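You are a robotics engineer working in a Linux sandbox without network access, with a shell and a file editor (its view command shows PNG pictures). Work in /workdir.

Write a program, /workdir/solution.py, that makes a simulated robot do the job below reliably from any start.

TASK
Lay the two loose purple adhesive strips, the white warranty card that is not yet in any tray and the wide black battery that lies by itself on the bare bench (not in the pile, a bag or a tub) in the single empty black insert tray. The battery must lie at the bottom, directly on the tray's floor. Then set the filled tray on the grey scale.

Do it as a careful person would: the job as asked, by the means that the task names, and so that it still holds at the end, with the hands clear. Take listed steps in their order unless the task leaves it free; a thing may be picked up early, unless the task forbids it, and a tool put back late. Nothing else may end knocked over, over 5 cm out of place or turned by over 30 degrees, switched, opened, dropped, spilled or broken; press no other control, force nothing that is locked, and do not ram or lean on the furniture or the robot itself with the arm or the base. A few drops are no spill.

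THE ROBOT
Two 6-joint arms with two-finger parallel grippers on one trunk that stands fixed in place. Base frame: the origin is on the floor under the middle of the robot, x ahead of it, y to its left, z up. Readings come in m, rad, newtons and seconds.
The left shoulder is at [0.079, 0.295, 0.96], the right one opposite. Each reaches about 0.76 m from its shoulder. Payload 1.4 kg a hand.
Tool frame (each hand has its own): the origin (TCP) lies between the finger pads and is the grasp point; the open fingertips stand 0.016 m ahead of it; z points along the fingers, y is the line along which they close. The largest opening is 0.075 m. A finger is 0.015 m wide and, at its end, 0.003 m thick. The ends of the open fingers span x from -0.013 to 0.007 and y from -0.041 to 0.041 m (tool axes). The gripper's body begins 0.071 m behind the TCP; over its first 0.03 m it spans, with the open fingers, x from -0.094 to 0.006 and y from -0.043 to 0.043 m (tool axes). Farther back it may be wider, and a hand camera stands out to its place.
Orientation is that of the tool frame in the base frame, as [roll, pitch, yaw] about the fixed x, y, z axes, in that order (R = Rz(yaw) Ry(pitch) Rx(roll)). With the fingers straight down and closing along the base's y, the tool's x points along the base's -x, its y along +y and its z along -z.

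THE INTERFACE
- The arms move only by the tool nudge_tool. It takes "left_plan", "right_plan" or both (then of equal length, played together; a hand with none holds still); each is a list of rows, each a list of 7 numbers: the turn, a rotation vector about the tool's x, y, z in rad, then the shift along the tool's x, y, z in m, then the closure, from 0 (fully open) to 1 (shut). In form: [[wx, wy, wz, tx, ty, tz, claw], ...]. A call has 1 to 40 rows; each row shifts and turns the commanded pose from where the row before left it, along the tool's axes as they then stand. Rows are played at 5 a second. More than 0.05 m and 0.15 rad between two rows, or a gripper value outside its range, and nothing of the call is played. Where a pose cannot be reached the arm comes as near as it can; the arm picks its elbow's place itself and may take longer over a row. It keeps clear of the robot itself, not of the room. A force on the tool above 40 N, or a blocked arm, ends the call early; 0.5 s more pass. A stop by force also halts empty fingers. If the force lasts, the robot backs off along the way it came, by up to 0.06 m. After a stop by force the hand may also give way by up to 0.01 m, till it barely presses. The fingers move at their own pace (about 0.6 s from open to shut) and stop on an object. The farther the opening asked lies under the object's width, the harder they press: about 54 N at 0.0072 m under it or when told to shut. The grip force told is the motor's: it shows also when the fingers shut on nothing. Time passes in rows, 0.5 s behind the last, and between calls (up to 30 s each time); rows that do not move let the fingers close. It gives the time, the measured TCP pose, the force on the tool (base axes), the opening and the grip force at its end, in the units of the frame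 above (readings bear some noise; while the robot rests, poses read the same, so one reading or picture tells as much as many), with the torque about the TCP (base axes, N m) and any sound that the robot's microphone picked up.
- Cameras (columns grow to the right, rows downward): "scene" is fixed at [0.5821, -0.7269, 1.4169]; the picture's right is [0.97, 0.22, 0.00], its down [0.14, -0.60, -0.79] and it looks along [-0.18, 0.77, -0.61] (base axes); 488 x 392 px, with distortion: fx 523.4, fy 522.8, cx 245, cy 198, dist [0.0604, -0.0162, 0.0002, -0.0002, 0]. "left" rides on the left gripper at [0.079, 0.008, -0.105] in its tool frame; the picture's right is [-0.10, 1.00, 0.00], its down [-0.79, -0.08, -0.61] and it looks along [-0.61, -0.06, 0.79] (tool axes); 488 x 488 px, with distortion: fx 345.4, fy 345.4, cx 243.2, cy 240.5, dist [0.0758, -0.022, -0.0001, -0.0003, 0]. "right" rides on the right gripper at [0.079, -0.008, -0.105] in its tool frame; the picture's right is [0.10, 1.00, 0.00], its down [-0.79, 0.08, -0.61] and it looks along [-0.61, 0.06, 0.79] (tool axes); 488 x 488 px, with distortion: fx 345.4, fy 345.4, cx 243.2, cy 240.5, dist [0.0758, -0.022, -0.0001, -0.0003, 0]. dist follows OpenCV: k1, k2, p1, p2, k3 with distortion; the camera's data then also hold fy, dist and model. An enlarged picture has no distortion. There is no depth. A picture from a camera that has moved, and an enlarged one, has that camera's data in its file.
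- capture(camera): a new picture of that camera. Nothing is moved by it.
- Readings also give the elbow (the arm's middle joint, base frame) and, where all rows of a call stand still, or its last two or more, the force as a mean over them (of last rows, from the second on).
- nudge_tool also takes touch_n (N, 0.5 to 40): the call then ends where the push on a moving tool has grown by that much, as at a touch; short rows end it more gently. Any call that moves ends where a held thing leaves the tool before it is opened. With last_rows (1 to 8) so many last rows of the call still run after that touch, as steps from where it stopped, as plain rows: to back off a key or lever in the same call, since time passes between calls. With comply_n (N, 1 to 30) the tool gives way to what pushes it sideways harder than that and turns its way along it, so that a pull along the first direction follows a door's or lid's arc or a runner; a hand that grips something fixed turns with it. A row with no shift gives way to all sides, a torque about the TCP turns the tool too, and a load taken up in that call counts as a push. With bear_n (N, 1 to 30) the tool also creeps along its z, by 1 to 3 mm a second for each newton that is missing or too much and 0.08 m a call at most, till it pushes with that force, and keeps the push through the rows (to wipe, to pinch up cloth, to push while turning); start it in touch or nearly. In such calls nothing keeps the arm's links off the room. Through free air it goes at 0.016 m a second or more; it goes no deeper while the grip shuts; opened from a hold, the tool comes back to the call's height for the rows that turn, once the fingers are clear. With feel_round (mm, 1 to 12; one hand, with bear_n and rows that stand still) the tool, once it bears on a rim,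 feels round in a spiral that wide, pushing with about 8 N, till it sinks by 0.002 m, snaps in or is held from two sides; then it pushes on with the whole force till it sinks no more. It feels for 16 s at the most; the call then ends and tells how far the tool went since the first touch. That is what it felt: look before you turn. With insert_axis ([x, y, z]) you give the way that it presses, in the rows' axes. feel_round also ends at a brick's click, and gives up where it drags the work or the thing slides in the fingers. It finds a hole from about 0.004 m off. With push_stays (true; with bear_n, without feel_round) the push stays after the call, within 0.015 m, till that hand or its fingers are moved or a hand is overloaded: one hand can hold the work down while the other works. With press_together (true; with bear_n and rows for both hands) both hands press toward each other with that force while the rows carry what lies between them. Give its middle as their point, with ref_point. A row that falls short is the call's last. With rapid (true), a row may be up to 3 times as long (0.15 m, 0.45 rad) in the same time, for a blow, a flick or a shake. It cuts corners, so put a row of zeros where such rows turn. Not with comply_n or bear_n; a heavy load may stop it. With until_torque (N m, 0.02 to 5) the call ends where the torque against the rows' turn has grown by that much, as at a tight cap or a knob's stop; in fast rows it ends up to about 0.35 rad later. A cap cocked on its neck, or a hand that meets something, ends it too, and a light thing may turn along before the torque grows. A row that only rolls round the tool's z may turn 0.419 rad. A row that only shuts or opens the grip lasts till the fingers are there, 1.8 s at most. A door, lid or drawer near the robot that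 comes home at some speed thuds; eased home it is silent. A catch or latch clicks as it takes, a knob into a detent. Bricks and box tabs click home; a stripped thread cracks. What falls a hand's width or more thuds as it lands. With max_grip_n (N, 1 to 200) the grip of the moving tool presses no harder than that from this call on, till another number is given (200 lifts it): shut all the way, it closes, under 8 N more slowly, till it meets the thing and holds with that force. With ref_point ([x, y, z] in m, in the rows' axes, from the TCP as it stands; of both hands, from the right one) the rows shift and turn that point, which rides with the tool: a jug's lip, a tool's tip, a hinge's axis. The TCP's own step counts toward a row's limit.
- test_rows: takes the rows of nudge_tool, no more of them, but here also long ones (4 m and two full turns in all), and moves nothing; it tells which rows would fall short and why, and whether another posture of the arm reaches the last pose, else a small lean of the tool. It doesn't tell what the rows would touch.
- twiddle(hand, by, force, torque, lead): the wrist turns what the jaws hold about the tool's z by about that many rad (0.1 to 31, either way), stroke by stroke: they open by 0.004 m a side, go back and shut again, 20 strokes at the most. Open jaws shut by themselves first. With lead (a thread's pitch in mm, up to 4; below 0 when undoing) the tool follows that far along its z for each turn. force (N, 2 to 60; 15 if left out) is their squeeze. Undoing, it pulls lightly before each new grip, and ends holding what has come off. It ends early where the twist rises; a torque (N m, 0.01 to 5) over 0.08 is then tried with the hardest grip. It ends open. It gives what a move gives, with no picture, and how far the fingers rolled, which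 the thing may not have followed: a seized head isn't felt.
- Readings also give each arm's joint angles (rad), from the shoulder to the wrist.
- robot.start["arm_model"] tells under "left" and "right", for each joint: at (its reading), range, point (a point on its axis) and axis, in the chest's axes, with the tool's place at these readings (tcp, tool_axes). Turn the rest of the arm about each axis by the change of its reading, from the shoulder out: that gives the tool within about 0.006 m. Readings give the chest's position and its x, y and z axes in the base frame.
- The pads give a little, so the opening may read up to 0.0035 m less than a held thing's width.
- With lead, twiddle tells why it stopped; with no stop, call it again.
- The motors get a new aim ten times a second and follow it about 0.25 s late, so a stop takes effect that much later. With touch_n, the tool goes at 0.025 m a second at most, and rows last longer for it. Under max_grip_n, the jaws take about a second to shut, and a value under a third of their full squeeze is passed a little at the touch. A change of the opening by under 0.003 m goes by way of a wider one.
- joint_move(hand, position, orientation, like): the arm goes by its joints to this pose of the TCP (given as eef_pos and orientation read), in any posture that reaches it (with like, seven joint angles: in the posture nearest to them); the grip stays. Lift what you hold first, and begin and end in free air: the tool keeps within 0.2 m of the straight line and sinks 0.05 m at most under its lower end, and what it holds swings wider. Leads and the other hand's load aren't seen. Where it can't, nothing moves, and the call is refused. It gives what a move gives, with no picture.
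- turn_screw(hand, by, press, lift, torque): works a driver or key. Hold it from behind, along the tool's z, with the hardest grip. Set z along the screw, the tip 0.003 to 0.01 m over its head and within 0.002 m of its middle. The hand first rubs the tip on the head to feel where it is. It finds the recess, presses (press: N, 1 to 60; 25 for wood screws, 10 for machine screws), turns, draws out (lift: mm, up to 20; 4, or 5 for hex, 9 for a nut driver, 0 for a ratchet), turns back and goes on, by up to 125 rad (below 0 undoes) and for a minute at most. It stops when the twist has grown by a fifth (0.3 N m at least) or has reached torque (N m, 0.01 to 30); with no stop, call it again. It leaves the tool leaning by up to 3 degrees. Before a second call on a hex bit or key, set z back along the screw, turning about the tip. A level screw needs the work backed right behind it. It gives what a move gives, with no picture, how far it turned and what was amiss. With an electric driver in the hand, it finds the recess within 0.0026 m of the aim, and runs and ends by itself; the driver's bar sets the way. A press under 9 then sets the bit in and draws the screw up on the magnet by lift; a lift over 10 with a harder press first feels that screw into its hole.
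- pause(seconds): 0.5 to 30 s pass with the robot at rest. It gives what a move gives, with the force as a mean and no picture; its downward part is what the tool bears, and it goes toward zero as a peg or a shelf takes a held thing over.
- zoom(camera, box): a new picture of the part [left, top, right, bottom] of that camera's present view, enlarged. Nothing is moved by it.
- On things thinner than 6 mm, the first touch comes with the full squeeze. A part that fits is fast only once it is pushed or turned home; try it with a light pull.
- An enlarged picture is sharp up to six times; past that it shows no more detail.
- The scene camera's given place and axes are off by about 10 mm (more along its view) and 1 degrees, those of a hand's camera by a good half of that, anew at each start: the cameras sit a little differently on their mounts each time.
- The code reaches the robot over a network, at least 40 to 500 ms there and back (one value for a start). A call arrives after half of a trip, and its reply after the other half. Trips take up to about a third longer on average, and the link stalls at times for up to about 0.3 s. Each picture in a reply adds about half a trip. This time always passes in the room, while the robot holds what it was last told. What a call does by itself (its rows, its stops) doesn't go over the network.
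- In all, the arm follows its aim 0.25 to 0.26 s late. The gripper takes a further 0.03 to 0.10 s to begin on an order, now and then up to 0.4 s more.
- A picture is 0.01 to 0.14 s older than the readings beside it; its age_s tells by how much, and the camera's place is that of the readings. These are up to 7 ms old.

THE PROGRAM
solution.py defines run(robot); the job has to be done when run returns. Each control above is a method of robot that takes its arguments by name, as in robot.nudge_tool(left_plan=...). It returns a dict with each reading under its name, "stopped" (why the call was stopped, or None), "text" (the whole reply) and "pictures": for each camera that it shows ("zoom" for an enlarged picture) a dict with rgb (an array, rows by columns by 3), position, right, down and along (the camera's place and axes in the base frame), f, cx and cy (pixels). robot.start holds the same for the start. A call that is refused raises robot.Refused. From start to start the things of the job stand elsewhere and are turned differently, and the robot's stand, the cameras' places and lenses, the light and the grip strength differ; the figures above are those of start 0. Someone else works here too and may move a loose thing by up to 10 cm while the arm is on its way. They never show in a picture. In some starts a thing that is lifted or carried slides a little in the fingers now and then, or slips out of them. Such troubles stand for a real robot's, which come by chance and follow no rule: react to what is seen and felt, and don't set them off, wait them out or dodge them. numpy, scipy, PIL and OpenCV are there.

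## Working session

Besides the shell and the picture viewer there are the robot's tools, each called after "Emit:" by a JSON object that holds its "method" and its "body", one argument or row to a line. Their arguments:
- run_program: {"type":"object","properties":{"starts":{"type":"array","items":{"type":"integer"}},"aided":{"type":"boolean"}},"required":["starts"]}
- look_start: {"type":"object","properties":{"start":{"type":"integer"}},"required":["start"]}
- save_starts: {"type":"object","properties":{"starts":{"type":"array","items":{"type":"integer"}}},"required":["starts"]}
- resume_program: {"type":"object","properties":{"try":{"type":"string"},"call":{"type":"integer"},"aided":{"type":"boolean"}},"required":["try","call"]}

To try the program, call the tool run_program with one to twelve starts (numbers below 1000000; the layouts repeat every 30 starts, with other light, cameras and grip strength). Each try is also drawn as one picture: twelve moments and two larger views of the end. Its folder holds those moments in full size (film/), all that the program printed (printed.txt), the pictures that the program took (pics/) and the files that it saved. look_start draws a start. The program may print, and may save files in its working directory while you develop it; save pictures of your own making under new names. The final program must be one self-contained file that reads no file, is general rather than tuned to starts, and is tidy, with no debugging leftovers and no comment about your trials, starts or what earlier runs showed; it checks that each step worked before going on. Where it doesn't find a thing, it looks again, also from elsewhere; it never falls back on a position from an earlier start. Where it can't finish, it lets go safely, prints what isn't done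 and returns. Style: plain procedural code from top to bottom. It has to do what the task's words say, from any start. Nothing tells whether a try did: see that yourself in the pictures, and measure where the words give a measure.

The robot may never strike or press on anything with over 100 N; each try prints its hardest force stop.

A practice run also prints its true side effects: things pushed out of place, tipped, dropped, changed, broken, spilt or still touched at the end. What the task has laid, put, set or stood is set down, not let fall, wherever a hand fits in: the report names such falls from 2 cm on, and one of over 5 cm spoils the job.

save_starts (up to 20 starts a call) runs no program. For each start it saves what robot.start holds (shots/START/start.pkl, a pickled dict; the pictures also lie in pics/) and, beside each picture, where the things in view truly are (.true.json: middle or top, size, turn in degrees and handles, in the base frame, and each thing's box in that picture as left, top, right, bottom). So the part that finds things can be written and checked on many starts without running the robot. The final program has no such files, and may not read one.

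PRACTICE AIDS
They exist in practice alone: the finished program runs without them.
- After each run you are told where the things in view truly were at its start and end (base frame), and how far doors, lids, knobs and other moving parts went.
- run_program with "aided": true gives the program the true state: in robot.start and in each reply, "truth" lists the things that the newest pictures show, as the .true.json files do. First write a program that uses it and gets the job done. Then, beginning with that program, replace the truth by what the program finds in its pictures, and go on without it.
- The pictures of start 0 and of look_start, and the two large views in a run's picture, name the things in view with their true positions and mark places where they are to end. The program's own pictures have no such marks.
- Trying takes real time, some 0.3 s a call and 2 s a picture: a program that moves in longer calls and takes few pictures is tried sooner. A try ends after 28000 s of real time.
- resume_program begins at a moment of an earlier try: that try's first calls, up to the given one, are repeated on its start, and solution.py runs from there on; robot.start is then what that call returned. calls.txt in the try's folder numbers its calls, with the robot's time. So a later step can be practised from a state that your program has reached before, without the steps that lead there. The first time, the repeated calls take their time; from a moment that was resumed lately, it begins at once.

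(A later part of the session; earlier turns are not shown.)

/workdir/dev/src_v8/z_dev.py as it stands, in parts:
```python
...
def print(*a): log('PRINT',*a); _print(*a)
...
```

Emit:
{"method": "run_program", "body": {
  "starts": [97,98,99,100,101,102,103,104,105,106,107,108],
  "aided": false
}}

```text
start 97: the program ran to its end; ended at 457 s after 243 calls; force stops 0; side effects: none; picture: runs/074_start97/film.png
truly, at the start (base frame, m): wide battery middle [0.445, -0.021, 0.762], turned -45.0 degrees; insert top [0.324, 0.115, 0.762], turned -45.0 degrees; adhesive strip middle [0.498, 0.145, 0.76], its own corners [[0.467, 0.139, 0.76], [0.486, 0.116, 0.76], [0.53, 0.151, 0.76], [0.511, 0.174, 0.76]], 100% lying open; adhesive strip middle [0.534, 0.117, 0.76], its own corners [[0.504, 0.106, 0.76], [0.527, 0.086, 0.76], [0.564, 0.128, 0.76], [0.541, 0.148, 0.76]], 100% lying open; warranty card middle [0.452, 0.198, 0.76], its own corners [[0.405, 0.191, 0.76], [0.454, 0.15, 0.76], [0.5, 0.205, 0.76], [0.451, 0.246, 0.76]], 100% lying open; insert tray middle [0.325, 0.113, 0.767], turned -45.0 degrees; check scale middle [0.569, -0.184, 0.769], turned 101.0 degrees; phone battery middle [0.531, 0.405, 0.821], turned -173.0 degrees; phone battery middle [0.533, 0.406, 0.816], turned -170.0 degrees; phone battery middle [0.532, 0.401, 0.807], turned -165.0 degrees; phone battery middle [0.533, 0.405, 0.812], turned -169.0 degrees; phone battery middle [0.536, 0.403, 0.803], turned -164.0 degrees; phone battery middle [0.535, 0.398, 0.794], turned -156.0 degrees; phone battery middle [0.536, 0.403, 0.798], turned -163.0 degrees; phone battery middle [0.536, 0.397, 0.789], turned -157.0 degrees; phone battery middle [0.536, 0.395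, 0.785], turned -157.0 degrees
truly, at the end (base frame, m): wide battery middle [0.562, -0.184, 0.782], turned -50.0 degrees; insert top [0.564, -0.183, 0.78], turned -50.0 degrees; adhesive strip middle [0.576, -0.197, 0.785], its own corners [[0.545, -0.202, 0.785], [0.563, -0.226, 0.785], [0.607, -0.192, 0.785], [0.589, -0.168, 0.785]], 100% lying open; adhesive strip middle [0.553, -0.171, 0.785], its own corners [[0.521, -0.175, 0.785], [0.538, -0.2, 0.785], [0.584, -0.168, 0.785], [0.567, -0.143, 0.785]], 100% lying open; warranty card middle [0.557, -0.183, 0.784], its own corners [[0.564, -0.135, 0.784], [0.511, -0.171, 0.784], [0.551, -0.23, 0.784], [0.604, -0.195, 0.784]], 100% lying open; insert tray middle [0.565, -0.185, 0.785], turned -50.0 degrees; check scale middle [0.569, -0.184, 0.769], turned 101.0 degrees; phone battery middle [0.531, 0.405, 0.821], turned -173.0 degrees; phone battery middle [0.533, 0.406, 0.816], turned -170.0 degrees; phone battery middle [0.537, 0.439, 0.825], turned -89.0 degrees; phone battery middle [0.533, 0.405, 0.812], turned -169.0 degrees; phone battery middle [0.532, 0.401, 0.807], turned -165.0 degrees; phone battery middle [0.536, 0.403, 0.803], turned -164.0 degrees; phone battery middle [0.536, 0.403, 0.798], turned -163.0 degrees; phone battery middle [0.535, 0.398, 0.794], turned -156.0 degrees; phone battery middle [0.536, 0.397, 0.789], turned -157.0 degrees
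truly, parts that move: check scale tare button slides from 0 (shut) to 2 (open) mm: -0 at the start, -0 to -0 on the way, -0 at the end
The filled tray stands on the scale.

start 98: the program ran to its end; ended at 483 s after 236 calls; force stops 0; side effects: none; picture: runs/074_start98/film.png
truly, at the start (base frame, m): wide battery middle [0.481, -0.057, 0.762], turned -45.0 degrees; insert top [0.359, 0.079, 0.762], turned -45.0 degrees; adhesive strip middle [0.534, 0.11, 0.76], its own corners [[0.503, 0.104, 0.76], [0.522, 0.08, 0.76], [0.565, 0.116, 0.76], [0.546, 0.139, 0.76]], 100% lying open; adhesive strip middle [0.569, 0.081, 0.76], its own corners [[0.54, 0.07, 0.76], [0.562, 0.05, 0.76], [0.599, 0.093, 0.76], [0.576, 0.112, 0.76]], 100% lying open; warranty card middle [0.488, 0.163, 0.76], its own corners [[0.44, 0.156, 0.76], [0.489, 0.114, 0.76], [0.536, 0.17, 0.76], [0.487, 0.211, 0.76]], 100% lying open; insert tray middle [0.361, 0.078, 0.767], turned -45.0 degrees; check scale middle [0.617, -0.272, 0.769], turned -14.0 degrees; phone battery middle [0.571, 0.363, 0.794], turned -156.0 degrees; phone battery middle [0.571, 0.361, 0.789], turned -157.0 degrees; phone battery middle [0.571, 0.367, 0.798], turned -163.0 degrees; phone battery middle [0.571, 0.359, 0.785], turned -157.0 degrees; phone battery middle [0.571, 0.359, 0.78], turned -154.0 degrees; phone battery middle [0.571, 0.357, 0.776], turned -151.0 degrees; phone battery middle [0.571, 0.358, 0.771], turned -150.0 degrees; phone battery middle [0.568, 0.365, 0.767], turned -147.0 degrees; phone battery middle [0.645, 0.027, 0.765], turned 45.0 degrees
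truly, at the end (base frame, m): wide battery middle [0.633, -0.274, 0.782], turned 13.0 degrees; insert top [0.624, -0.272, 0.78], turned 13.0 degrees; adhesive strip middle [0.641, -0.265, 0.785], its own corners [[0.639, -0.297, 0.785], [0.666, -0.284, 0.785], [0.642, -0.234, 0.785], [0.615, -0.247, 0.785]], 100% lying open; adhesive strip middle [0.609, -0.281, 0.785], its own corners [[0.608, -0.312, 0.785], [0.635, -0.299, 0.785], [0.61, -0.249, 0.785], [0.583, -0.262, 0.785]], 100% lying open; warranty card middle [0.623, -0.272, 0.784], its own corners [[0.577, -0.258, 0.784], [0.604, -0.316, 0.784], [0.669, -0.285, 0.785], [0.642, -0.227, 0.784]], 100% lying open; insert tray middle [0.626, -0.271, 0.785], turned 13.0 degrees; check scale middle [0.617, -0.272, 0.769], turned -13.0 degrees; check scale tare button middle [0.652, -0.344, 0.779], slid to -0.0 (shut 0.0, open 0.002)
truly, parts that move: check scale tare button slides from 0 (shut) to 2 (open) mm: -0 at the start, -0 to -0 on the way, -0 at the end
The filled tray stands on the scale.

start 99: the program ran to its end; ended at 475 s after 266 calls; force stops 0; side effects: none; picture: runs/074_start99/film.png
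truly, at the start (base frame, m): wide battery middle [0.481, -0.056, 0.762], turned -45.0 degrees; insert top [0.359, 0.079, 0.762], turned -45.0 degrees; adhesive strip middle [0.534, 0.11, 0.76], its own corners [[0.503, 0.104, 0.76], [0.522, 0.081, 0.76], [0.565, 0.116, 0.76], [0.546, 0.139, 0.76]], 100% lying open; adhesive strip middle [0.569, 0.082, 0.76], its own corners [[0.54, 0.07, 0.76], [0.562, 0.051, 0.76], [0.599, 0.093, 0.76], [0.576, 0.113, 0.76]], 100% lying open; warranty card middle [0.488, 0.163, 0.76], its own corners [[0.44, 0.156, 0.76], [0.489, 0.115, 0.76], [0.535, 0.17, 0.76], [0.486, 0.211, 0.76]], 100% lying open; insert tray middle [0.361, 0.078, 0.767], turned -45.0 degrees; check scale middle [0.591, -0.261, 0.769], turned -130.0 degrees; check scale tare button middle [0.51, -0.26, 0.779], slid to -0.0 (shut 0.0, open 0.002); phone battery middle [0.566, 0.37, 0.821], turned -173.0 degrees; phone battery middle [0.568, 0.37, 0.816], turned -170.0 degrees; phone battery middle [0.567, 0.366, 0.807], turned -165.0 degrees; phone battery middle [0.569, 0.369, 0.812], turned -169.0 degrees; phone battery middle [0.571, 0.367, 0.803], turned -164.0 degrees; phone battery middle [0.571, 0.363, 0.794], turned -156.0 degrees; phone battery middle [0.571, 0.367, 0.798], turned -163.0 degrees; phone battery middle [0.571, 0.361, 0.789], turned -157.0 degrees
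truly, at the end (base frame, m): wide battery middle [0.6, -0.265, 0.782], turned -77.0 degrees; insert top [0.599, -0.265, 0.78], turned -78.0 degrees; adhesive strip middle [0.59, -0.258, 0.785], its own corners [[0.56, -0.249, 0.785], [0.566, -0.278, 0.785], [0.621, -0.267, 0.785], [0.614, -0.238, 0.785]], 100% lying open; adhesive strip middle [0.585, -0.233, 0.785], its own corners [[0.554, -0.224, 0.785], [0.56, -0.253, 0.785], [0.615, -0.241, 0.785], [0.609, -0.212, 0.785]], 100% lying open; warranty card middle [0.598, -0.258, 0.784], its own corners [[0.618, -0.214, 0.784], [0.557, -0.233, 0.784], [0.578, -0.302, 0.784], [0.639, -0.283, 0.784]], 100% lying open; insert tray middle [0.6, -0.267, 0.785], turned -78.0 degrees; check scale middle [0.591, -0.261, 0.769], turned -130.0 degrees; front filled anti-static bag middle [0.237, 0.634, 0.764]; short battery middle [0.567, 0.421, 0.821], turned -81.0 degrees; phone battery middle [0.566, 0.37, 0.821], turned -173.0 degrees; phone battery middle [0.573, 0.403, 0.825], turned -89.0 degrees; phone battery middle [0.568, 0.37, 0.816], turned -170.0 degrees; check scale tare button middle [0.51, -0.26, 0.779], slid to -0.0 (shut 0.0, open 0.002); phone battery middle [0.569, 0.369, 0.812], turned -169.0 degrees; phone battery middle [0.567, 0.366, 0.807], turned -165.0 degrees; phone battery middle [0.571, 0.367, 0.803], turned -164.0 degrees
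truly, parts that move: check scale tare button slides from 0 (shut) to 2 (open) mm: -0 at the start, -0 to -0 on the way, -0 at the end
The filled tray stands on the scale.

start 100: the program ran to its end; ended at 465 s after 268 calls; force stops 0; side effects: none; picture: runs/074_start100/film.png
truly, at the start (base frame, m): wide battery middle [0.481, -0.057, 0.762], turned -45.0 degrees; insert top [0.359, 0.079, 0.762], turned -45.0 degrees; adhesive strip middle [0.534, 0.11, 0.76], its own corners [[0.503, 0.104, 0.76], [0.522, 0.08, 0.76], [0.565, 0.116, 0.76], [0.546, 0.139, 0.76]], 100% lying open; adhesive strip middle [0.569, 0.081, 0.76], its own corners [[0.54, 0.07, 0.76], [0.562, 0.05, 0.76], [0.599, 0.093, 0.76], [0.576, 0.112, 0.76]], 100% lying open; warranty card middle [0.488, 0.163, 0.76], its own corners [[0.44, 0.156, 0.76], [0.489, 0.114, 0.76], [0.536, 0.17, 0.76], [0.487, 0.211, 0.76]], 100% lying open; insert tray middle [0.361, 0.078, 0.767], turned -45.0 degrees; check scale middle [0.612, -0.255, 0.769], turned -111.0 degrees; phone battery middle [0.566, 0.37, 0.821], turned -173.0 degrees; phone battery middle [0.568, 0.37, 0.816], turned -170.0 degrees; phone battery middle [0.567, 0.366, 0.807], turned -165.0 degrees; phone battery middle [0.569, 0.369, 0.812], turned -169.0 degrees; phone battery middle [0.571, 0.367, 0.803], turned -164.0 degrees; phone battery middle [0.571, 0.363, 0.794], turned -156.0 degrees; phone battery middle [0.571, 0.367, 0.798], turned -163.0 degrees; phone battery middle [0.571, 0.361, 0.789], turned -157.0 degrees; phone battery middle [0.571, 0.359, 0.785], turned -157.0 degrees
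truly, at the end (base frame, m): wide battery middle [0.608, -0.258, 0.782], turned -53.0 degrees; insert top [0.613, -0.261, 0.78], turned -53.0 degrees; adhesive strip middle [0.598, -0.244, 0.785], its own corners [[0.566, -0.247, 0.785], [0.583, -0.272, 0.785], [0.629, -0.241, 0.785], [0.613, -0.216, 0.785]], 100% lying open; adhesive strip middle [0.622, -0.275, 0.785], its own corners [[0.591, -0.28, 0.785], [0.609, -0.304, 0.785], [0.653, -0.269, 0.785], [0.634, -0.245, 0.785]], 100% lying open; warranty card middle [0.61, -0.262, 0.785], its own corners [[0.617, -0.215, 0.785], [0.564, -0.25, 0.784], [0.604, -0.31, 0.784], [0.657, -0.274, 0.785]], 100% lying open; insert tray middle [0.614, -0.263, 0.785], turned -53.0 degrees; check scale middle [0.612, -0.255, 0.769], turned -111.0 degrees; front filled anti-static bag middle [0.237, 0.634, 0.764]; phone battery middle [0.566, 0.37, 0.821], turned -173.0 degrees; phone battery middle [0.573, 0.403, 0.825], turned -89.0 degrees; phone battery middle [0.568, 0.37, 0.816], turned -170.0 degrees; phone battery middle [0.569, 0.369, 0.812], turned -169.0 degrees; phone battery middle [0.567, 0.366, 0.807], turned -165.0 degrees; phone battery middle [0.571, 0.367, 0.803], turned -164.0 degrees; insert tray middle [0.448, 0.651, 0.807], turned -49.0 degrees; phone battery middle [0.571, 0.367, 0.798], turned -163.0 degrees
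truly, parts that move: check scale tare button slides from 0 (shut) to 2 (open) mm: -0 at the start, -0 to -0 on the way, -0 at the end
The filled tray stands on the scale.

start 101: the program ran to its end; ended at 418 s after 243 calls; force stops 0; side effects: none; picture: runs/074_start101/film.png
truly, at the start (base frame, m): wide battery middle [0.516, -0.092, 0.762], turned -45.0 degrees; insert top [0.395, 0.044, 0.762], turned -45.0 degrees; adhesive strip middle [0.569, 0.074, 0.76], its own corners [[0.538, 0.068, 0.76], [0.557, 0.045, 0.76], [0.6, 0.08, 0.76], [0.582, 0.104, 0.76]], 100% lying open; adhesive strip middle [0.605, 0.046, 0.76], its own corners [[0.575, 0.035, 0.76], [0.598, 0.015, 0.76], [0.634, 0.057, 0.76], [0.612, 0.077, 0.76]], 100% lying open; warranty card middle [0.523, 0.127, 0.76], its own corners [[0.476, 0.12, 0.76], [0.525, 0.079, 0.76], [0.571, 0.134, 0.76], [0.522, 0.175, 0.76]], 100% lying open; insert tray middle [0.396, 0.042, 0.767], turned -45.0 degrees; check scale middle [0.651, -0.332, 0.769], turned 78.0 degrees; phone battery middle [0.601, 0.334, 0.821], turned -173.0 degrees; phone battery middle [0.603, 0.33, 0.807], turned -165.0 degrees; short battery middle [0.599, 0.38, 0.794], turned -67.0 degrees; short battery middle [0.602, 0.38, 0.789], turned -67.0 degrees; short battery middle [0.604, 0.379, 0.785], turned -66.0 degrees; short battery middle [0.606, 0.38, 0.78], turned -64.0 degrees; short battery middle [0.608, 0.381, 0.776], turned -61.0 degrees; short battery middle [0.597, 0.387, 0.767], turned -57.0 degrees; short battery middle [0.607, 0.382, 0.771], turned -60.0 degrees
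truly, at the end (base frame, m): wide battery middle [0.634, -0.347, 0.782], turned -47.0 degrees; insert top [0.635, -0.345, 0.78], turned -47.0 degrees; adhesive strip middle [0.646, -0.361, 0.785], its own corners [[0.616, -0.371, 0.785], [0.637, -0.392, 0.785], [0.676, -0.351, 0.785], [0.655, -0.33, 0.785]], 100% lying open; adhesive strip middle [0.624, -0.337, 0.785], its own corners [[0.593, -0.347, 0.785], [0.615, -0.368, 0.785], [0.654, -0.328, 0.785], [0.632, -0.307, 0.785]], 100% lying open; warranty card middle [0.633, -0.347, 0.784], its own corners [[0.633, -0.299, 0.784], [0.585, -0.342, 0.784], [0.634, -0.395, 0.784], [0.681, -0.352, 0.784]], 100% lying open; insert tray middle [0.636, -0.346, 0.785], turned -47.0 degrees; check scale middle [0.651, -0.332, 0.769], turned 78.0 degrees; phone battery middle [0.601, 0.334, 0.821], turned -173.0 degrees; phone battery middle [0.603, 0.33, 0.807], turned -165.0 degrees
truly, parts that move: check scale tare button slides from 0 (shut) to 2 (open) mm: -0 at the start, -0 to -0 on the way, -0 at the end
The filled tray stands on the scale.

start 102: the program ran to its end; ended at 387 s after 223 calls; force stops 0; side effects: none; picture: runs/074_start102/film.png
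truly, at the start (base frame, m): wide battery middle [0.481, 0.014, 0.762], turned -45.0 degrees; insert top [0.359, 0.15, 0.762], turned -45.0 degrees; adhesive strip middle [0.534, 0.18, 0.76], its own corners [[0.503, 0.174, 0.76], [0.522, 0.151, 0.76], [0.565, 0.186, 0.76], [0.546, 0.21, 0.76]], 100% lying open; adhesive strip middle [0.569, 0.152, 0.76], its own corners [[0.54, 0.141, 0.76], [0.562, 0.121, 0.76], [0.599, 0.163, 0.76], [0.576, 0.183, 0.76]], 100% lying open; warranty card middle [0.488, 0.233, 0.76], its own corners [[0.44, 0.226, 0.76], [0.489, 0.185, 0.76], [0.536, 0.24, 0.76], [0.487, 0.281, 0.76]], 100% lying open; insert tray middle [0.361, 0.148, 0.767], turned -45.0 degrees; check scale middle [0.583, -0.173, 0.769], turned 76.0 degrees; phone battery middle [0.566, 0.44, 0.821], turned -173.0 degrees; phone battery middle [0.567, 0.436, 0.807], turned -165.0 degrees; phone battery middle [0.568, 0.441, 0.816], turned -170.0 degrees; phone battery middle [0.569, 0.44, 0.812], turned -169.0 degrees; phone battery middle [0.571, 0.438, 0.803], turned -164.0 degrees; phone battery middle [0.571, 0.434, 0.794], turned -156.0 degrees; phone battery middle [0.571, 0.432, 0.789], turned -157.0 degrees; phone battery middle [0.571, 0.438, 0.798], turned -163.0 degrees; phone battery middle [0.571, 0.43, 0.785], turned -157.0 degrees
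truly, at the end (base frame, m): wide battery middle [0.569, -0.182, 0.782], turned -48.0 degrees; insert top [0.572, -0.182, 0.78], turned -50.0 degrees; adhesive strip middle [0.56, -0.167, 0.785], its own corners [[0.528, -0.164, 0.785], [0.541, -0.192, 0.785], [0.592, -0.169, 0.785], [0.579, -0.142, 0.785]], 100% lying open; adhesive strip middle [0.586, -0.202, 0.785], its own corners [[0.555, -0.207, 0.785], [0.573, -0.231, 0.785], [0.617, -0.196, 0.785], [0.598, -0.172, 0.785]], 100% lying open; warranty card middle [0.571, -0.182, 0.784], its own corners [[0.576, -0.134, 0.784], [0.524, -0.171, 0.784], [0.566, -0.23, 0.784], [0.618, -0.192, 0.784]], 100% lying open; insert tray middle [0.573, -0.183, 0.785], turned -50.0 degrees; check scale middle [0.583, -0.173, 0.769], turned 76.0 degrees; phone battery middle [0.566, 0.44, 0.821], turned -173.0 degrees; phone battery middle [0.568, 0.441, 0.816], turned -170.0 degrees; phone battery middle [0.569, 0.44, 0.812], turned -169.0 degrees; phone battery middle [0.567, 0.436, 0.807], turned -165.0 degrees; phone battery middle [0.573, 0.474, 0.825], turned -89.0 degrees; phone battery middle [0.571, 0.438, 0.803], turned -164.0 degrees; phone battery middle [0.571, 0.438, 0.798], turned -163.0 degrees; phone battery middle [0.571, 0.434, 0.794], turned -156.0 degrees; phone battery middle [0.571, 0.432, 0.789], turned -157.0 degrees
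truly, parts that move: check scale tare button slides from 0 (shut) to 2 (open) mm: -0 at the start, -0 to -0 on the way, -0 at the end
The filled tray stands on the scale.

start 103: the program ran to its end; ended at 422 s after 243 calls; force stops 0; side effects: none; picture: runs/074_start103/film.png
truly, at the start (base frame, m): wide battery middle [0.445, -0.021, 0.762], turned -45.0 degrees; insert top [0.324, 0.115, 0.762], turned -45.0 degrees; adhesive strip middle [0.499, 0.145, 0.76], its own corners [[0.467, 0.139, 0.76], [0.486, 0.116, 0.76], [0.53, 0.151, 0.76], [0.511, 0.174, 0.76]], 100% lying open; adhesive strip middle [0.534, 0.117, 0.76], its own corners [[0.504, 0.105, 0.76], [0.527, 0.086, 0.76], [0.564, 0.128, 0.76], [0.541, 0.148, 0.76]], 100% lying open; warranty card middle [0.453, 0.198, 0.76], its own corners [[0.405, 0.191, 0.76], [0.454, 0.15, 0.76], [0.5, 0.205, 0.76], [0.451, 0.246, 0.76]], 100% lying open; insert tray middle [0.325, 0.113, 0.767], turned -45.0 degrees; check scale middle [0.634, -0.225, 0.769], turned -132.0 degrees; check scale tare button middle [0.553, -0.221, 0.779], slid to -0.0 (shut 0.0, open 0.002); phone battery middle [0.531, 0.405, 0.821], turned -173.0 degrees; phone battery middle [0.533, 0.406, 0.816], turned -170.0 degrees; phone battery middle [0.533, 0.405, 0.812], turned -169.0 degrees; phone battery middle [0.532, 0.401, 0.807], turned -165.0 degrees; phone battery middle [0.536, 0.403, 0.803], turned -164.0 degrees; phone battery middle [0.536, 0.402, 0.798], turned -163.0 degrees; phone battery middle [0.535, 0.398, 0.794], turned -156.0 degrees; phone battery middle [0.536, 0.396, 0.789], turned -157.0 degrees
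truly, at the end (base frame, m): wide battery middle [0.628, -0.216, 0.782], turned -86.0 degrees; insert top [0.627, -0.211, 0.78], turned -85.0 degrees; adhesive strip middle [0.627, -0.227, 0.785], its own corners [[0.598, -0.213, 0.785], [0.6, -0.243, 0.785], [0.655, -0.24, 0.785], [0.654, -0.21, 0.785]], 100% lying open; adhesive strip middle [0.624, -0.194, 0.785], its own corners [[0.595, -0.181, 0.786], [0.596, -0.211, 0.785], [0.652, -0.208, 0.785], [0.651, -0.178, 0.785]], 100% lying open; warranty card middle [0.617, -0.214, 0.785], its own corners [[0.647, -0.177, 0.784], [0.583, -0.18, 0.784], [0.587, -0.252, 0.784], [0.651, -0.249, 0.784]], 100% lying open; insert tray middle [0.627, -0.213, 0.785], turned -85.0 degrees; check scale middle [0.634, -0.225, 0.769], turned -132.0 degrees; phone battery middle [0.531, 0.405, 0.821], turned -173.0 degrees; phone battery middle [0.533, 0.406, 0.816], turned -170.0 degrees; phone battery middle [0.537, 0.438, 0.825], turned -89.0 degrees; phone battery middle [0.533, 0.405, 0.812], turned -169.0 degrees; phone battery middle [0.532, 0.401, 0.807], turned -165.0 degrees; phone battery middle [0.536, 0.403, 0.803], turned -164.0 degrees; phone battery middle [0.536, 0.402, 0.798], turned -163.0 degrees; phone battery middle [0.535, 0.398, 0.794], turned -156.0 degrees; phone battery middle [0.536, 0.396, 0.789], turned -157.0 degrees
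truly, parts that move: check scale tare button slides from 0 (shut) to 2 (open) mm: -0 at the start, -0 to -0 on the way, -0 at the end
The filled tray stands on the scale.

start 104: the program ran to its end; ended at 463 s after 256 calls; force stops 0; side effects: none; picture: runs/074_start104/film.png
truly, at the start (base frame, m): wide battery middle [0.516, -0.092, 0.762], turned -45.0 degrees; insert top [0.395, 0.044, 0.762], turned -45.0 degrees; adhesive strip middle [0.569, 0.074, 0.76], its own corners [[0.538, 0.068, 0.76], [0.557, 0.045, 0.76], [0.6, 0.08, 0.76], [0.582, 0.104, 0.76]], 100% lying open; adhesive strip middle [0.605, 0.046, 0.76], its own corners [[0.575, 0.035, 0.76], [0.598, 0.015, 0.76], [0.634, 0.057, 0.76], [0.612, 0.077, 0.76]], 100% lying open; warranty card middle [0.523, 0.127, 0.76], its own corners [[0.476, 0.12, 0.76], [0.525, 0.079, 0.76], [0.571, 0.134, 0.76], [0.522, 0.175, 0.76]], 100% lying open; insert tray middle [0.396, 0.042, 0.767], turned -45.0 degrees; check scale middle [0.687, -0.343, 0.769], turned 121.0 degrees; phone battery middle [0.601, 0.334, 0.821], turned -173.0 degrees; phone battery middle [0.604, 0.335, 0.816], turned -170.0 degrees; phone battery middle [0.603, 0.33, 0.807], turned -165.0 degrees; phone battery middle [0.604, 0.334, 0.812], turned -169.0 degrees; phone battery middle [0.606, 0.332, 0.803], turned -164.0 degrees; phone battery middle [0.606, 0.327, 0.794], turned -156.0 degrees; phone battery middle [0.607, 0.332, 0.798], turned -163.0 degrees; phone battery middle [0.607, 0.326, 0.789], turned -157.0 degrees; phone battery middle [0.607, 0.324, 0.785], turned -157.0 degrees
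truly, at the end (base frame, m): wide battery middle [0.672, -0.358, 0.782], turned -31.0 degrees; insert top [0.672, -0.357, 0.78], turned -32.0 degrees; adhesive strip middle [0.656, -0.349, 0.786], its own corners [[0.628, -0.365, 0.785], [0.653, -0.381, 0.785], [0.683, -0.334, 0.785], [0.658, -0.318, 0.785]], 100% lying open; adhesive strip middle [0.684, -0.367, 0.785], its own corners [[0.656, -0.382, 0.785], [0.681, -0.398, 0.785], [0.711, -0.352, 0.785], [0.686, -0.335, 0.785]], 100% lying open; warranty card middle [0.671, -0.359, 0.785], its own corners [[0.69, -0.403, 0.784], [0.718, -0.346, 0.784], [0.653, -0.314, 0.784], [0.625, -0.372, 0.784]], 100% lying open; insert tray middle [0.674, -0.358, 0.785], turned -32.0 degrees; check scale middle [0.687, -0.343, 0.769], turned 121.0 degrees; front filled anti-static bag middle [0.272, 0.599, 0.764]; phone battery middle [0.608, 0.368, 0.825], turned -89.0 degrees; phone battery middle [0.601, 0.334, 0.821], turned -173.0 degrees; phone battery middle [0.604, 0.335, 0.816], turned -170.0 degrees; phone battery middle [0.604, 0.334, 0.812], turned -169.0 degrees; phone battery middle [0.603, 0.33, 0.807], turned -165.0 degrees; phone battery middle [0.606, 0.332, 0.803], turned -164.0 degrees; phone battery middle [0.607, 0.332, 0.798], turned -163.0 degrees; phone battery middle [0.606, 0.327, 0.794], turned -156.0 degrees
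truly, parts that move: check scale tare button slides from 0 (shut) to 2 (open) mm: -0 at the start, -0 to -0 on the way, -0 at the end
The filled tray stands on the scale.

start 105: the program ran to its end; ended at 456 s after 289 calls; force stops 0; side effects: none; picture: runs/074_start105/film.png
truly, at the start (base frame, m): wide battery middle [0.445, -0.021, 0.762], turned -45.0 degrees; insert top [0.324, 0.115, 0.762], turned -45.0 degrees; adhesive strip middle [0.498, 0.145, 0.76], its own corners [[0.467, 0.139, 0.76], [0.486, 0.116, 0.76], [0.53, 0.151, 0.76], [0.511, 0.174, 0.76]], 100% lying open; adhesive strip middle [0.534, 0.117, 0.76], its own corners [[0.504, 0.106, 0.76], [0.527, 0.086, 0.76], [0.564, 0.128, 0.76], [0.541, 0.148, 0.76]], 100% lying open; warranty card middle [0.452, 0.198, 0.76], its own corners [[0.405, 0.191, 0.76], [0.454, 0.15, 0.76], [0.5, 0.205, 0.76], [0.451, 0.246, 0.76]], 100% lying open; insert tray middle [0.325, 0.113, 0.767], turned -45.0 degrees; check scale middle [0.593, -0.281, 0.769], turned 65.0 degrees; phone battery middle [0.531, 0.405, 0.821], turned -173.0 degrees; phone battery middle [0.533, 0.406, 0.816], turned -170.0 degrees; phone battery middle [0.532, 0.401, 0.807], turned -165.0 degrees; phone battery middle [0.533, 0.405, 0.812], turned -169.0 degrees; phone battery middle [0.536, 0.403, 0.803], turned -164.0 degrees; phone battery middle [0.535, 0.398, 0.794], turned -156.0 degrees; phone battery middle [0.536, 0.403, 0.798], turned -163.0 degrees; phone battery middle [0.536, 0.397, 0.789], turned -157.0 degrees; phone battery middle [0.536, 0.395, 0.785], turned -157.0 degrees
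truly, at the end (base frame, m): wide battery middle [0.658, -0.304, 0.782], turned -93.0 degrees; insert top [0.659, -0.304, 0.78], turned -93.0 degrees; adhesive strip middle [0.656, -0.325, 0.785], its own corners [[0.629, -0.309, 0.785], [0.627, -0.339, 0.785], [0.683, -0.342, 0.785], [0.685, -0.312, 0.785]], 100% lying open; adhesive strip middle [0.654, -0.293, 0.785], its own corners [[0.626, -0.277, 0.785], [0.625, -0.307, 0.785], [0.681, -0.309, 0.785], [0.682, -0.279, 0.785]], 100% lying open; warranty card middle [0.651, -0.307, 0.784], its own corners [[0.688, -0.276, 0.784], [0.624, -0.267, 0.784], [0.614, -0.338, 0.784], [0.678, -0.347, 0.784]], 100% lying open; insert tray middle [0.659, -0.306, 0.785], turned -93.0 degrees; check scale middle [0.668, -0.309, 0.769], turned 66.0 degrees; phone battery middle [0.531, 0.405, 0.821], turned -173.0 degrees; phone battery middle [0.533, 0.406, 0.816], turned -170.0 degrees; phone battery middle [0.537, 0.439, 0.825], turned -89.0 degrees; phone battery middle [0.533, 0.405, 0.812], turned -169.0 degrees; phone battery middle [0.532, 0.401, 0.807], turned -165.0 degrees; phone battery middle [0.536, 0.403, 0.803], turned -164.0 degrees; phone battery middle [0.536, 0.403, 0.798], turned -163.0 degrees; phone battery middle [0.535, 0.398, 0.794], turned -156.0 degrees; phone battery middle [0.536, 0.397, 0.789], turned -157.0 degrees
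truly, parts that move: check scale tare button slides from 0 (shut) to 2 (open) mm: -0 at the start, -0 to -0 on the way, -0 at the end
The filled tray stands on the scale.

start 106: the program ran to its end; ended at 498 s after 286 calls; force stops 0; side effects: none; picture: runs/074_start106/film.png
truly, at the start (base frame, m): wide battery middle [0.481, -0.056, 0.762], turned -45.0 degrees; insert top [0.359, 0.079, 0.762], turned -45.0 degrees; adhesive strip middle [0.534, 0.11, 0.76], its own corners [[0.503, 0.104, 0.76], [0.522, 0.081, 0.76], [0.565, 0.116, 0.76], [0.546, 0.139, 0.76]], 100% lying open; adhesive strip middle [0.569, 0.082, 0.76], its own corners [[0.54, 0.07, 0.76], [0.562, 0.051, 0.76], [0.599, 0.093, 0.76], [0.576, 0.113, 0.76]], 100% lying open; warranty card middle [0.488, 0.163, 0.76], its own corners [[0.44, 0.156, 0.76], [0.489, 0.115, 0.76], [0.535, 0.17, 0.76], [0.486, 0.211, 0.76]], 100% lying open; insert tray middle [0.361, 0.078, 0.767], turned -45.0 degrees; check scale middle [0.66, -0.303, 0.769], turned -55.0 degrees; phone battery middle [0.566, 0.37, 0.821], turned -173.0 degrees; phone battery middle [0.571, 0.358, 0.776], turned -151.0 degrees; phone battery middle [0.573, 0.403, 0.825], turned -89.0 degrees; short battery middle [0.567, 0.421, 0.821], turned -81.0 degrees; short battery middle [0.564, 0.419, 0.807], turned -75.0 degrees; short battery middle [0.57, 0.422, 0.816], turned -81.0 degrees; short battery middle [0.567, 0.419, 0.803], turned -74.0 degrees; short battery middle [0.564, 0.416, 0.794], turned -67.0 degrees; short battery middle [0.572, 0.422, 0.812], turned -80.0 degrees
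truly, at the end (base frame, m): wide battery middle [0.657, -0.294, 0.782], turned -28.0 degrees; insert top [0.657, -0.292, 0.78], turned -27.0 degrees; adhesive strip middle [0.672, -0.3, 0.785], its own corners [[0.645, -0.317, 0.785], [0.671, -0.331, 0.785], [0.699, -0.283, 0.785], [0.673, -0.268, 0.785]], 100% lying open; adhesive strip middle [0.633, -0.279, 0.785], its own corners [[0.611, -0.301, 0.785], [0.639, -0.31, 0.785], [0.656, -0.256, 0.785], [0.627, -0.248, 0.785]], 100% lying open; warranty card middle [0.661, -0.294, 0.785], its own corners [[0.646, -0.249, 0.784], [0.614, -0.304, 0.784], [0.676, -0.34, 0.785], [0.709, -0.285, 0.785]], 100% lying open; insert tray middle [0.659, -0.293, 0.785], turned -27.0 degrees; check scale middle [0.66, -0.303, 0.769], turned -55.0 degrees; phone battery middle [0.566, 0.37, 0.821], turned -173.0 degrees; check scale tare button middle [0.638, -0.381, 0.779], slid to -0.0 (shut 0.0, open 0.002); black blister tray middle [0.712, 0.451, 0.953], turned -74.0 degrees; black blister tray middle [0.714, 0.452, 0.98], turned -74.0 degrees; black blister tray middle [0.716, 0.454, 0.962], turned -74.0 degrees; black blister tray middle [0.715, 0.452, 0.944], turned -74.0 degrees; black blister tray middle [0.717, 0.452, 0.998], turned -73.0 degrees; black blister tray middle [0.717, 0.453, 0.971], turned -74.0 degrees; black blister tray middle [0.713, 0.45, 0.908], turned -74.0 degrees
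truly, parts that move: check scale tare button slides from 0 (shut) to 2 (open) mm: -0 at the start, -0 to -0 on the way, -0 at the end
The filled tray stands on the scale.

start 107: the program ran to its end; ended at 591 s after 343 calls; force stops 0; side effects: none; picture: runs/074_start107/film.png
truly, at the start (base frame, m): wide battery middle [0.481, -0.057, 0.762], turned -45.0 degrees; insert top [0.359, 0.079, 0.762], turned -45.0 degrees; adhesive strip middle [0.534, 0.11, 0.76], its own corners [[0.503, 0.104, 0.76], [0.522, 0.08, 0.76], [0.565, 0.116, 0.76], [0.546, 0.139, 0.76]], 100% lying open; adhesive strip middle [0.569, 0.081, 0.76], its own corners [[0.54, 0.07, 0.76], [0.562, 0.05, 0.76], [0.599, 0.093, 0.76], [0.576, 0.112, 0.76]], 100% lying open; warranty card middle [0.488, 0.163, 0.76], its own corners [[0.44, 0.156, 0.76], [0.489, 0.114, 0.76], [0.536, 0.17, 0.76], [0.487, 0.211, 0.76]], 100% lying open; insert tray middle [0.361, 0.078, 0.767], turned -45.0 degrees; check scale middle [0.61, -0.285, 0.769], turned -104.0 degrees; phone battery middle [0.566, 0.37, 0.821], turned -173.0 degrees; phone battery middle [0.568, 0.37, 0.816], turned -170.0 degrees; phone battery middle [0.567, 0.366, 0.807], turned -165.0 degrees; phone battery middle [0.569, 0.369, 0.812], turned -169.0 degrees; phone battery middle [0.571, 0.367, 0.803], turned -164.0 degrees; phone battery middle [0.571, 0.363, 0.794], turned -156.0 degrees; phone battery middle [0.571, 0.367, 0.798], turned -163.0 degrees; phone battery middle [0.571, 0.361, 0.789], turned -157.0 degrees; phone battery middle [0.571, 0.359, 0.785], turned -157.0 degrees
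truly, at the end (base frame, m): wide battery middle [0.611, -0.281, 0.782], turned -51.0 degrees; insert top [0.608, -0.277, 0.78], turned -51.0 degrees; adhesive strip middle [0.6, -0.269, 0.785], its own corners [[0.569, -0.276, 0.785], [0.588, -0.299, 0.785], [0.631, -0.262, 0.785], [0.611, -0.24, 0.785]], 100% lying open; adhesive strip middle [0.602, -0.274, 0.785], its own corners [[0.615, -0.245, 0.785], [0.633, -0.269, 0.785], [0.589, -0.303, 0.785], [0.571, -0.28, 0.785]], 100% lying open; warranty card middle [0.606, -0.28, 0.784], its own corners [[0.609, -0.232, 0.784], [0.559, -0.271, 0.784], [0.602, -0.328, 0.784], [0.653, -0.289, 0.784]], 100% lying open; insert tray middle [0.609, -0.279, 0.785], turned -51.0 degrees; check scale middle [0.61, -0.285, 0.769], turned -104.0 degrees; front filled anti-static bag middle [0.237, 0.634, 0.764]; phone battery middle [0.566, 0.37, 0.821], turned -173.0 degrees; phone battery middle [0.573, 0.403, 0.825], turned -89.0 degrees; phone battery middle [0.568, 0.37, 0.816], turned -170.0 degrees; check scale tare button middle [0.537, -0.32, 0.779], slid to -0.0 (shut 0.0, open 0.002); phone battery middle [0.569, 0.369, 0.812], turned -169.0 degrees; phone battery middle [0.567, 0.366, 0.807], turned -165.0 degrees; phone battery middle [0.571, 0.367, 0.803], turned -164.0 degrees; phone battery middle [0.571, 0.367, 0.798], turned -163.0 degrees
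truly, parts that move: check scale tare button slides from 0 (shut) to 2 (open) mm: -0 at the start, -0 to -0 on the way, -0 at the end
No loose strip is left, though one does not show in the tray.
The tray stands on the scale, but the camera cannot confirm both strips in it.

start 108: the program ran to its end; ended at 494 s after 257 calls; force stops 0; side effects: none; picture: runs/074_start108/film.png
truly, at the start (base frame, m): wide battery middle [0.481, -0.057, 0.762], turned -45.0 degrees; insert top [0.359, 0.079, 0.762], turned -45.0 degrees; adhesive strip middle [0.534, 0.11, 0.76], its own corners [[0.503, 0.104, 0.76], [0.522, 0.08, 0.76], [0.565, 0.116, 0.76], [0.546, 0.139, 0.76]], 100% lying open; adhesive strip middle [0.569, 0.081, 0.76], its own corners [[0.54, 0.07, 0.76], [0.562, 0.05, 0.76], [0.599, 0.093, 0.76], [0.576, 0.112, 0.76]], 100% lying open; warranty card middle [0.488, 0.163, 0.76], its own corners [[0.44, 0.156, 0.76], [0.489, 0.114, 0.76], [0.536, 0.17, 0.76], [0.487, 0.211, 0.76]], 100% lying open; insert tray middle [0.361, 0.078, 0.767], turned -45.0 degrees; check scale middle [0.653, -0.274, 0.769], turned 34.0 degrees; phone battery middle [0.566, 0.37, 0.821], turned -173.0 degrees; phone battery middle [0.568, 0.37, 0.816], turned -170.0 degrees; phone battery middle [0.567, 0.366, 0.807], turned -165.0 degrees; phone battery middle [0.569, 0.369, 0.812], turned -169.0 degrees; phone battery middle [0.571, 0.367, 0.803], turned -164.0 degrees; phone battery middle [0.571, 0.363, 0.794], turned -156.0 degrees; phone battery middle [0.571, 0.367, 0.798], turned -163.0 degrees; phone battery middle [0.571, 0.361, 0.789], turned -157.0 degrees; phone battery middle [0.571, 0.359, 0.785], turned -157.0 degrees
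truly, at the end (base frame, m): wide battery middle [0.625, -0.281, 0.782], turned -85.0 degrees; insert top [0.627, -0.28, 0.78], turned -87.0 degrees; adhesive strip middle [0.626, -0.26, 0.785], its own corners [[0.598, -0.245, 0.785], [0.599, -0.275, 0.785], [0.655, -0.274, 0.785], [0.654, -0.244, 0.785]], 100% lying open; adhesive strip middle [0.625, -0.289, 0.785], its own corners [[0.595, -0.276, 0.785], [0.598, -0.306, 0.785], [0.654, -0.301, 0.785], [0.651, -0.271, 0.785]], 100% lying open; warranty card middle [0.624, -0.277, 0.784], its own corners [[0.656, -0.241, 0.784], [0.592, -0.242, 0.784], [0.593, -0.314, 0.784], [0.657, -0.313, 0.784]], 100% lying open; insert tray middle [0.627, -0.282, 0.785], turned -87.0 degrees; check scale middle [0.653, -0.274, 0.769], turned 34.0 degrees; front filled anti-static bag middle [0.237, 0.634, 0.764]; short battery middle [0.567, 0.421, 0.821], turned -81.0 degrees; phone battery middle [0.566, 0.37, 0.821], turned -173.0 degrees; phone battery middle [0.573, 0.403, 0.825], turned -89.0 degrees; phone battery middle [0.568, 0.37, 0.816], turned -170.0 degrees; phone battery middle [0.569, 0.369, 0.812], turned -169.0 degrees; phone battery middle [0.567, 0.366, 0.807], turned -165.0 degrees; phone battery middle [0.571, 0.367, 0.803], turned -164.0 degrees; insert tray middle [0.448, 0.651, 0.807], turned -49.0 degrees
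truly, parts that move: check scale tare button slides from 0 (shut) to 2 (open) mm: -0 at the start, -0 to -0 on the way, -0 at the end
The filled tray stands on the scale.
```

```bash
cd /workdir; cmp solution.py runs/074_start108/solution.py && echo same file
python - <<'E'
import cv2,numpy as np,glob,json,os
# last right-hand picture of every try
ims=[]
for s in range(97,109):
    f=sorted(glob.glob(f'runs/074_start{s}/pics/*_right.png'))[-1]
    im=cv2.resize(cv2.imread(f)[:300,60:428],None,fx=0.85,fy=0.85,interpolation=cv2.INTER_AREA); cv2.putText(im,str(s),(4,18),0,0.6,(0,255,255),2); ims.append(im)
    print(s,'left pics',len(glob.glob(f'runs/074_start{s}/pics/*_left.png')),'right pics',len(glob.glob(f'runs/074_start{s}/pics/*_right.png')))
cv2.imwrite('view/m.png',np.vstack([np.hstack(ims[i:i+4]) for i in range(0,12,4)]))
fs=sorted(glob.glob('runs/074_start107/pics/*_left.png'))[4:]
ims=[]
for f in fs:
    im=cv2.resize(cv2.imread(f)[:330,40:448],(163,132),interpolation=cv2.INTER_AREA); cv2.putText(im,os.path.basename(f)[:3],(2,12),0,0.42,(0,255,255),1); ims.append(im)
while len(ims)%9: ims.append(np.zeros_like(ims[0]))
cv2.imwrite('view/n.png',np.vstack([np.hstack(ims[i:i+9]) for i in range(0,len(ims),9)]))
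E
```

```text
same file
97 left pics 34 right pics 19
98 left pics 36 right pics 13
99 left pics 42 right pics 17
100 left pics 44 right pics 14
101 left pics 34 right pics 14
102 left pics 34 right pics 17
103 left pics 35 right pics 13
104 left pics 35 right pics 18
105 left pics 38 right pics 24
106 left pics 43 right pics 13
107 left pics 58 right pics 17
108 left pics 34 right pics 19
```

View /workdir/view/m.png

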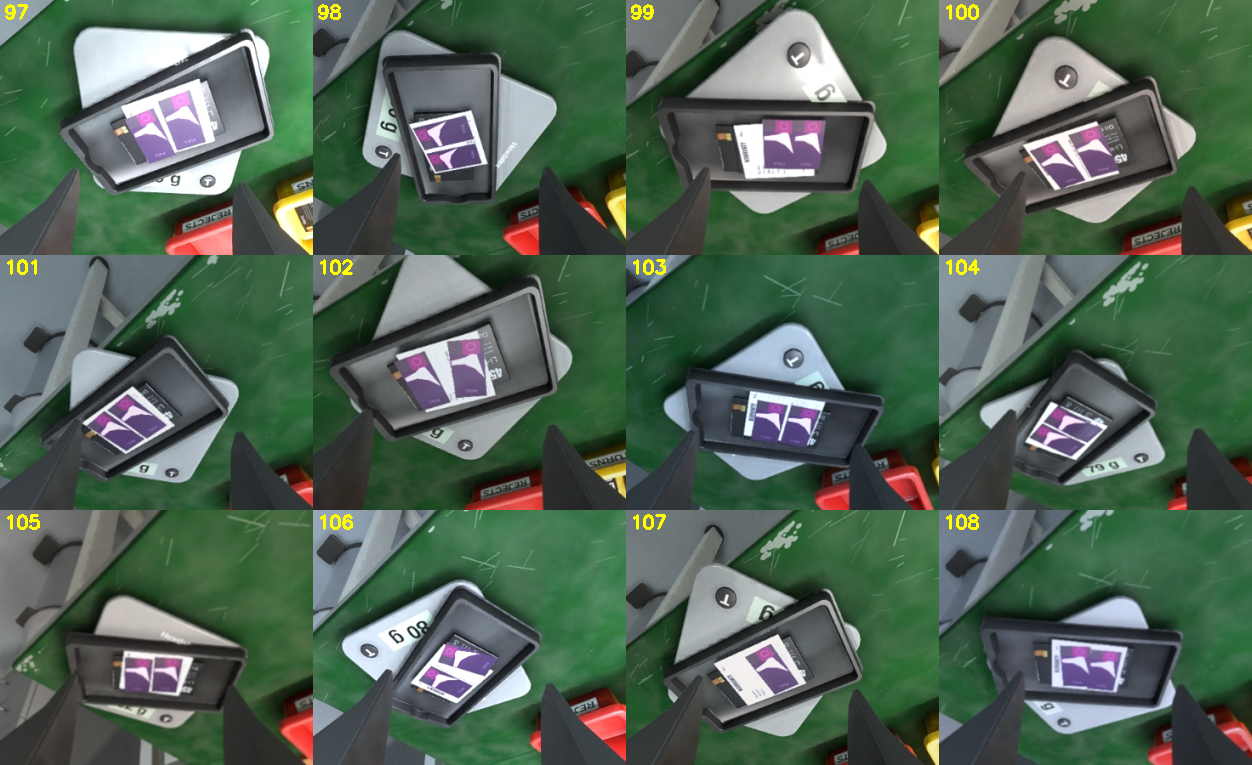

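View /workdir/view/n.png

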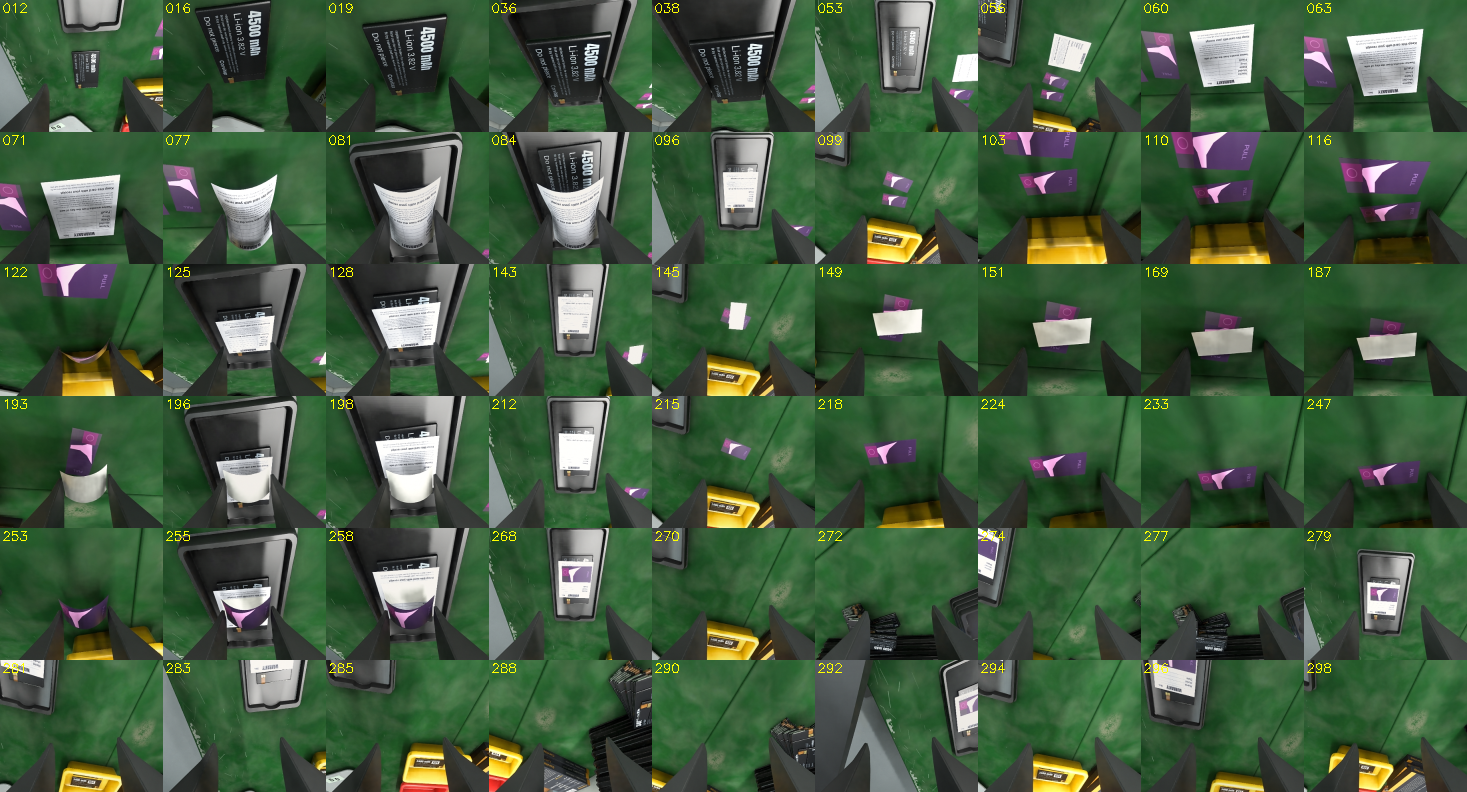

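```bash
cd /workdir; python - <<'E'
import cv2,numpy as np,glob,os
def sheet(starts,out):
    rows=[]
    for s in starts:
        fs=sorted(glob.glob(f'runs/074_start{s}/pics/*_left.png'))[4:]
        ims=[]
        for f in fs:
            im=cv2.resize(cv2.imread(f)[:330,40:448],(116,94),interpolation=cv2.INTER_AREA); cv2.putText(im,f"{s}:{os.path.basename(f)[:3]}",(2,10),0,0.36,(0,255,255),1); ims.append(im)
        while len(ims)%14: ims.append(np.zeros_like(ims[0]))
        rows+=[np.hstack(ims[i:i+14]) for i in range(0,len(ims),14)]
    cv2.imwrite(out,np.vstack(rows))
sheet([99,100,106,105],'view/m.png')
E
for s in 97 98 99 100 101 102 103 104 105 106 107 108; do echo -n "$s: "; grep -c -i 'left the tool' runs/074_start$s/calls.txt; done | tr '\n' ' '; grep -h -v -E '^[0-9]+ [0-9.]+ s (nudge_tool|capture|test_rows)$' runs/074_start*/calls.txt | head
```

```text
97: 0 98: 0 99: 0 100: 0 101: 0 102: 0 103: 0 104: 0 105: 0 106: 0 107: 0 108: 0 
```

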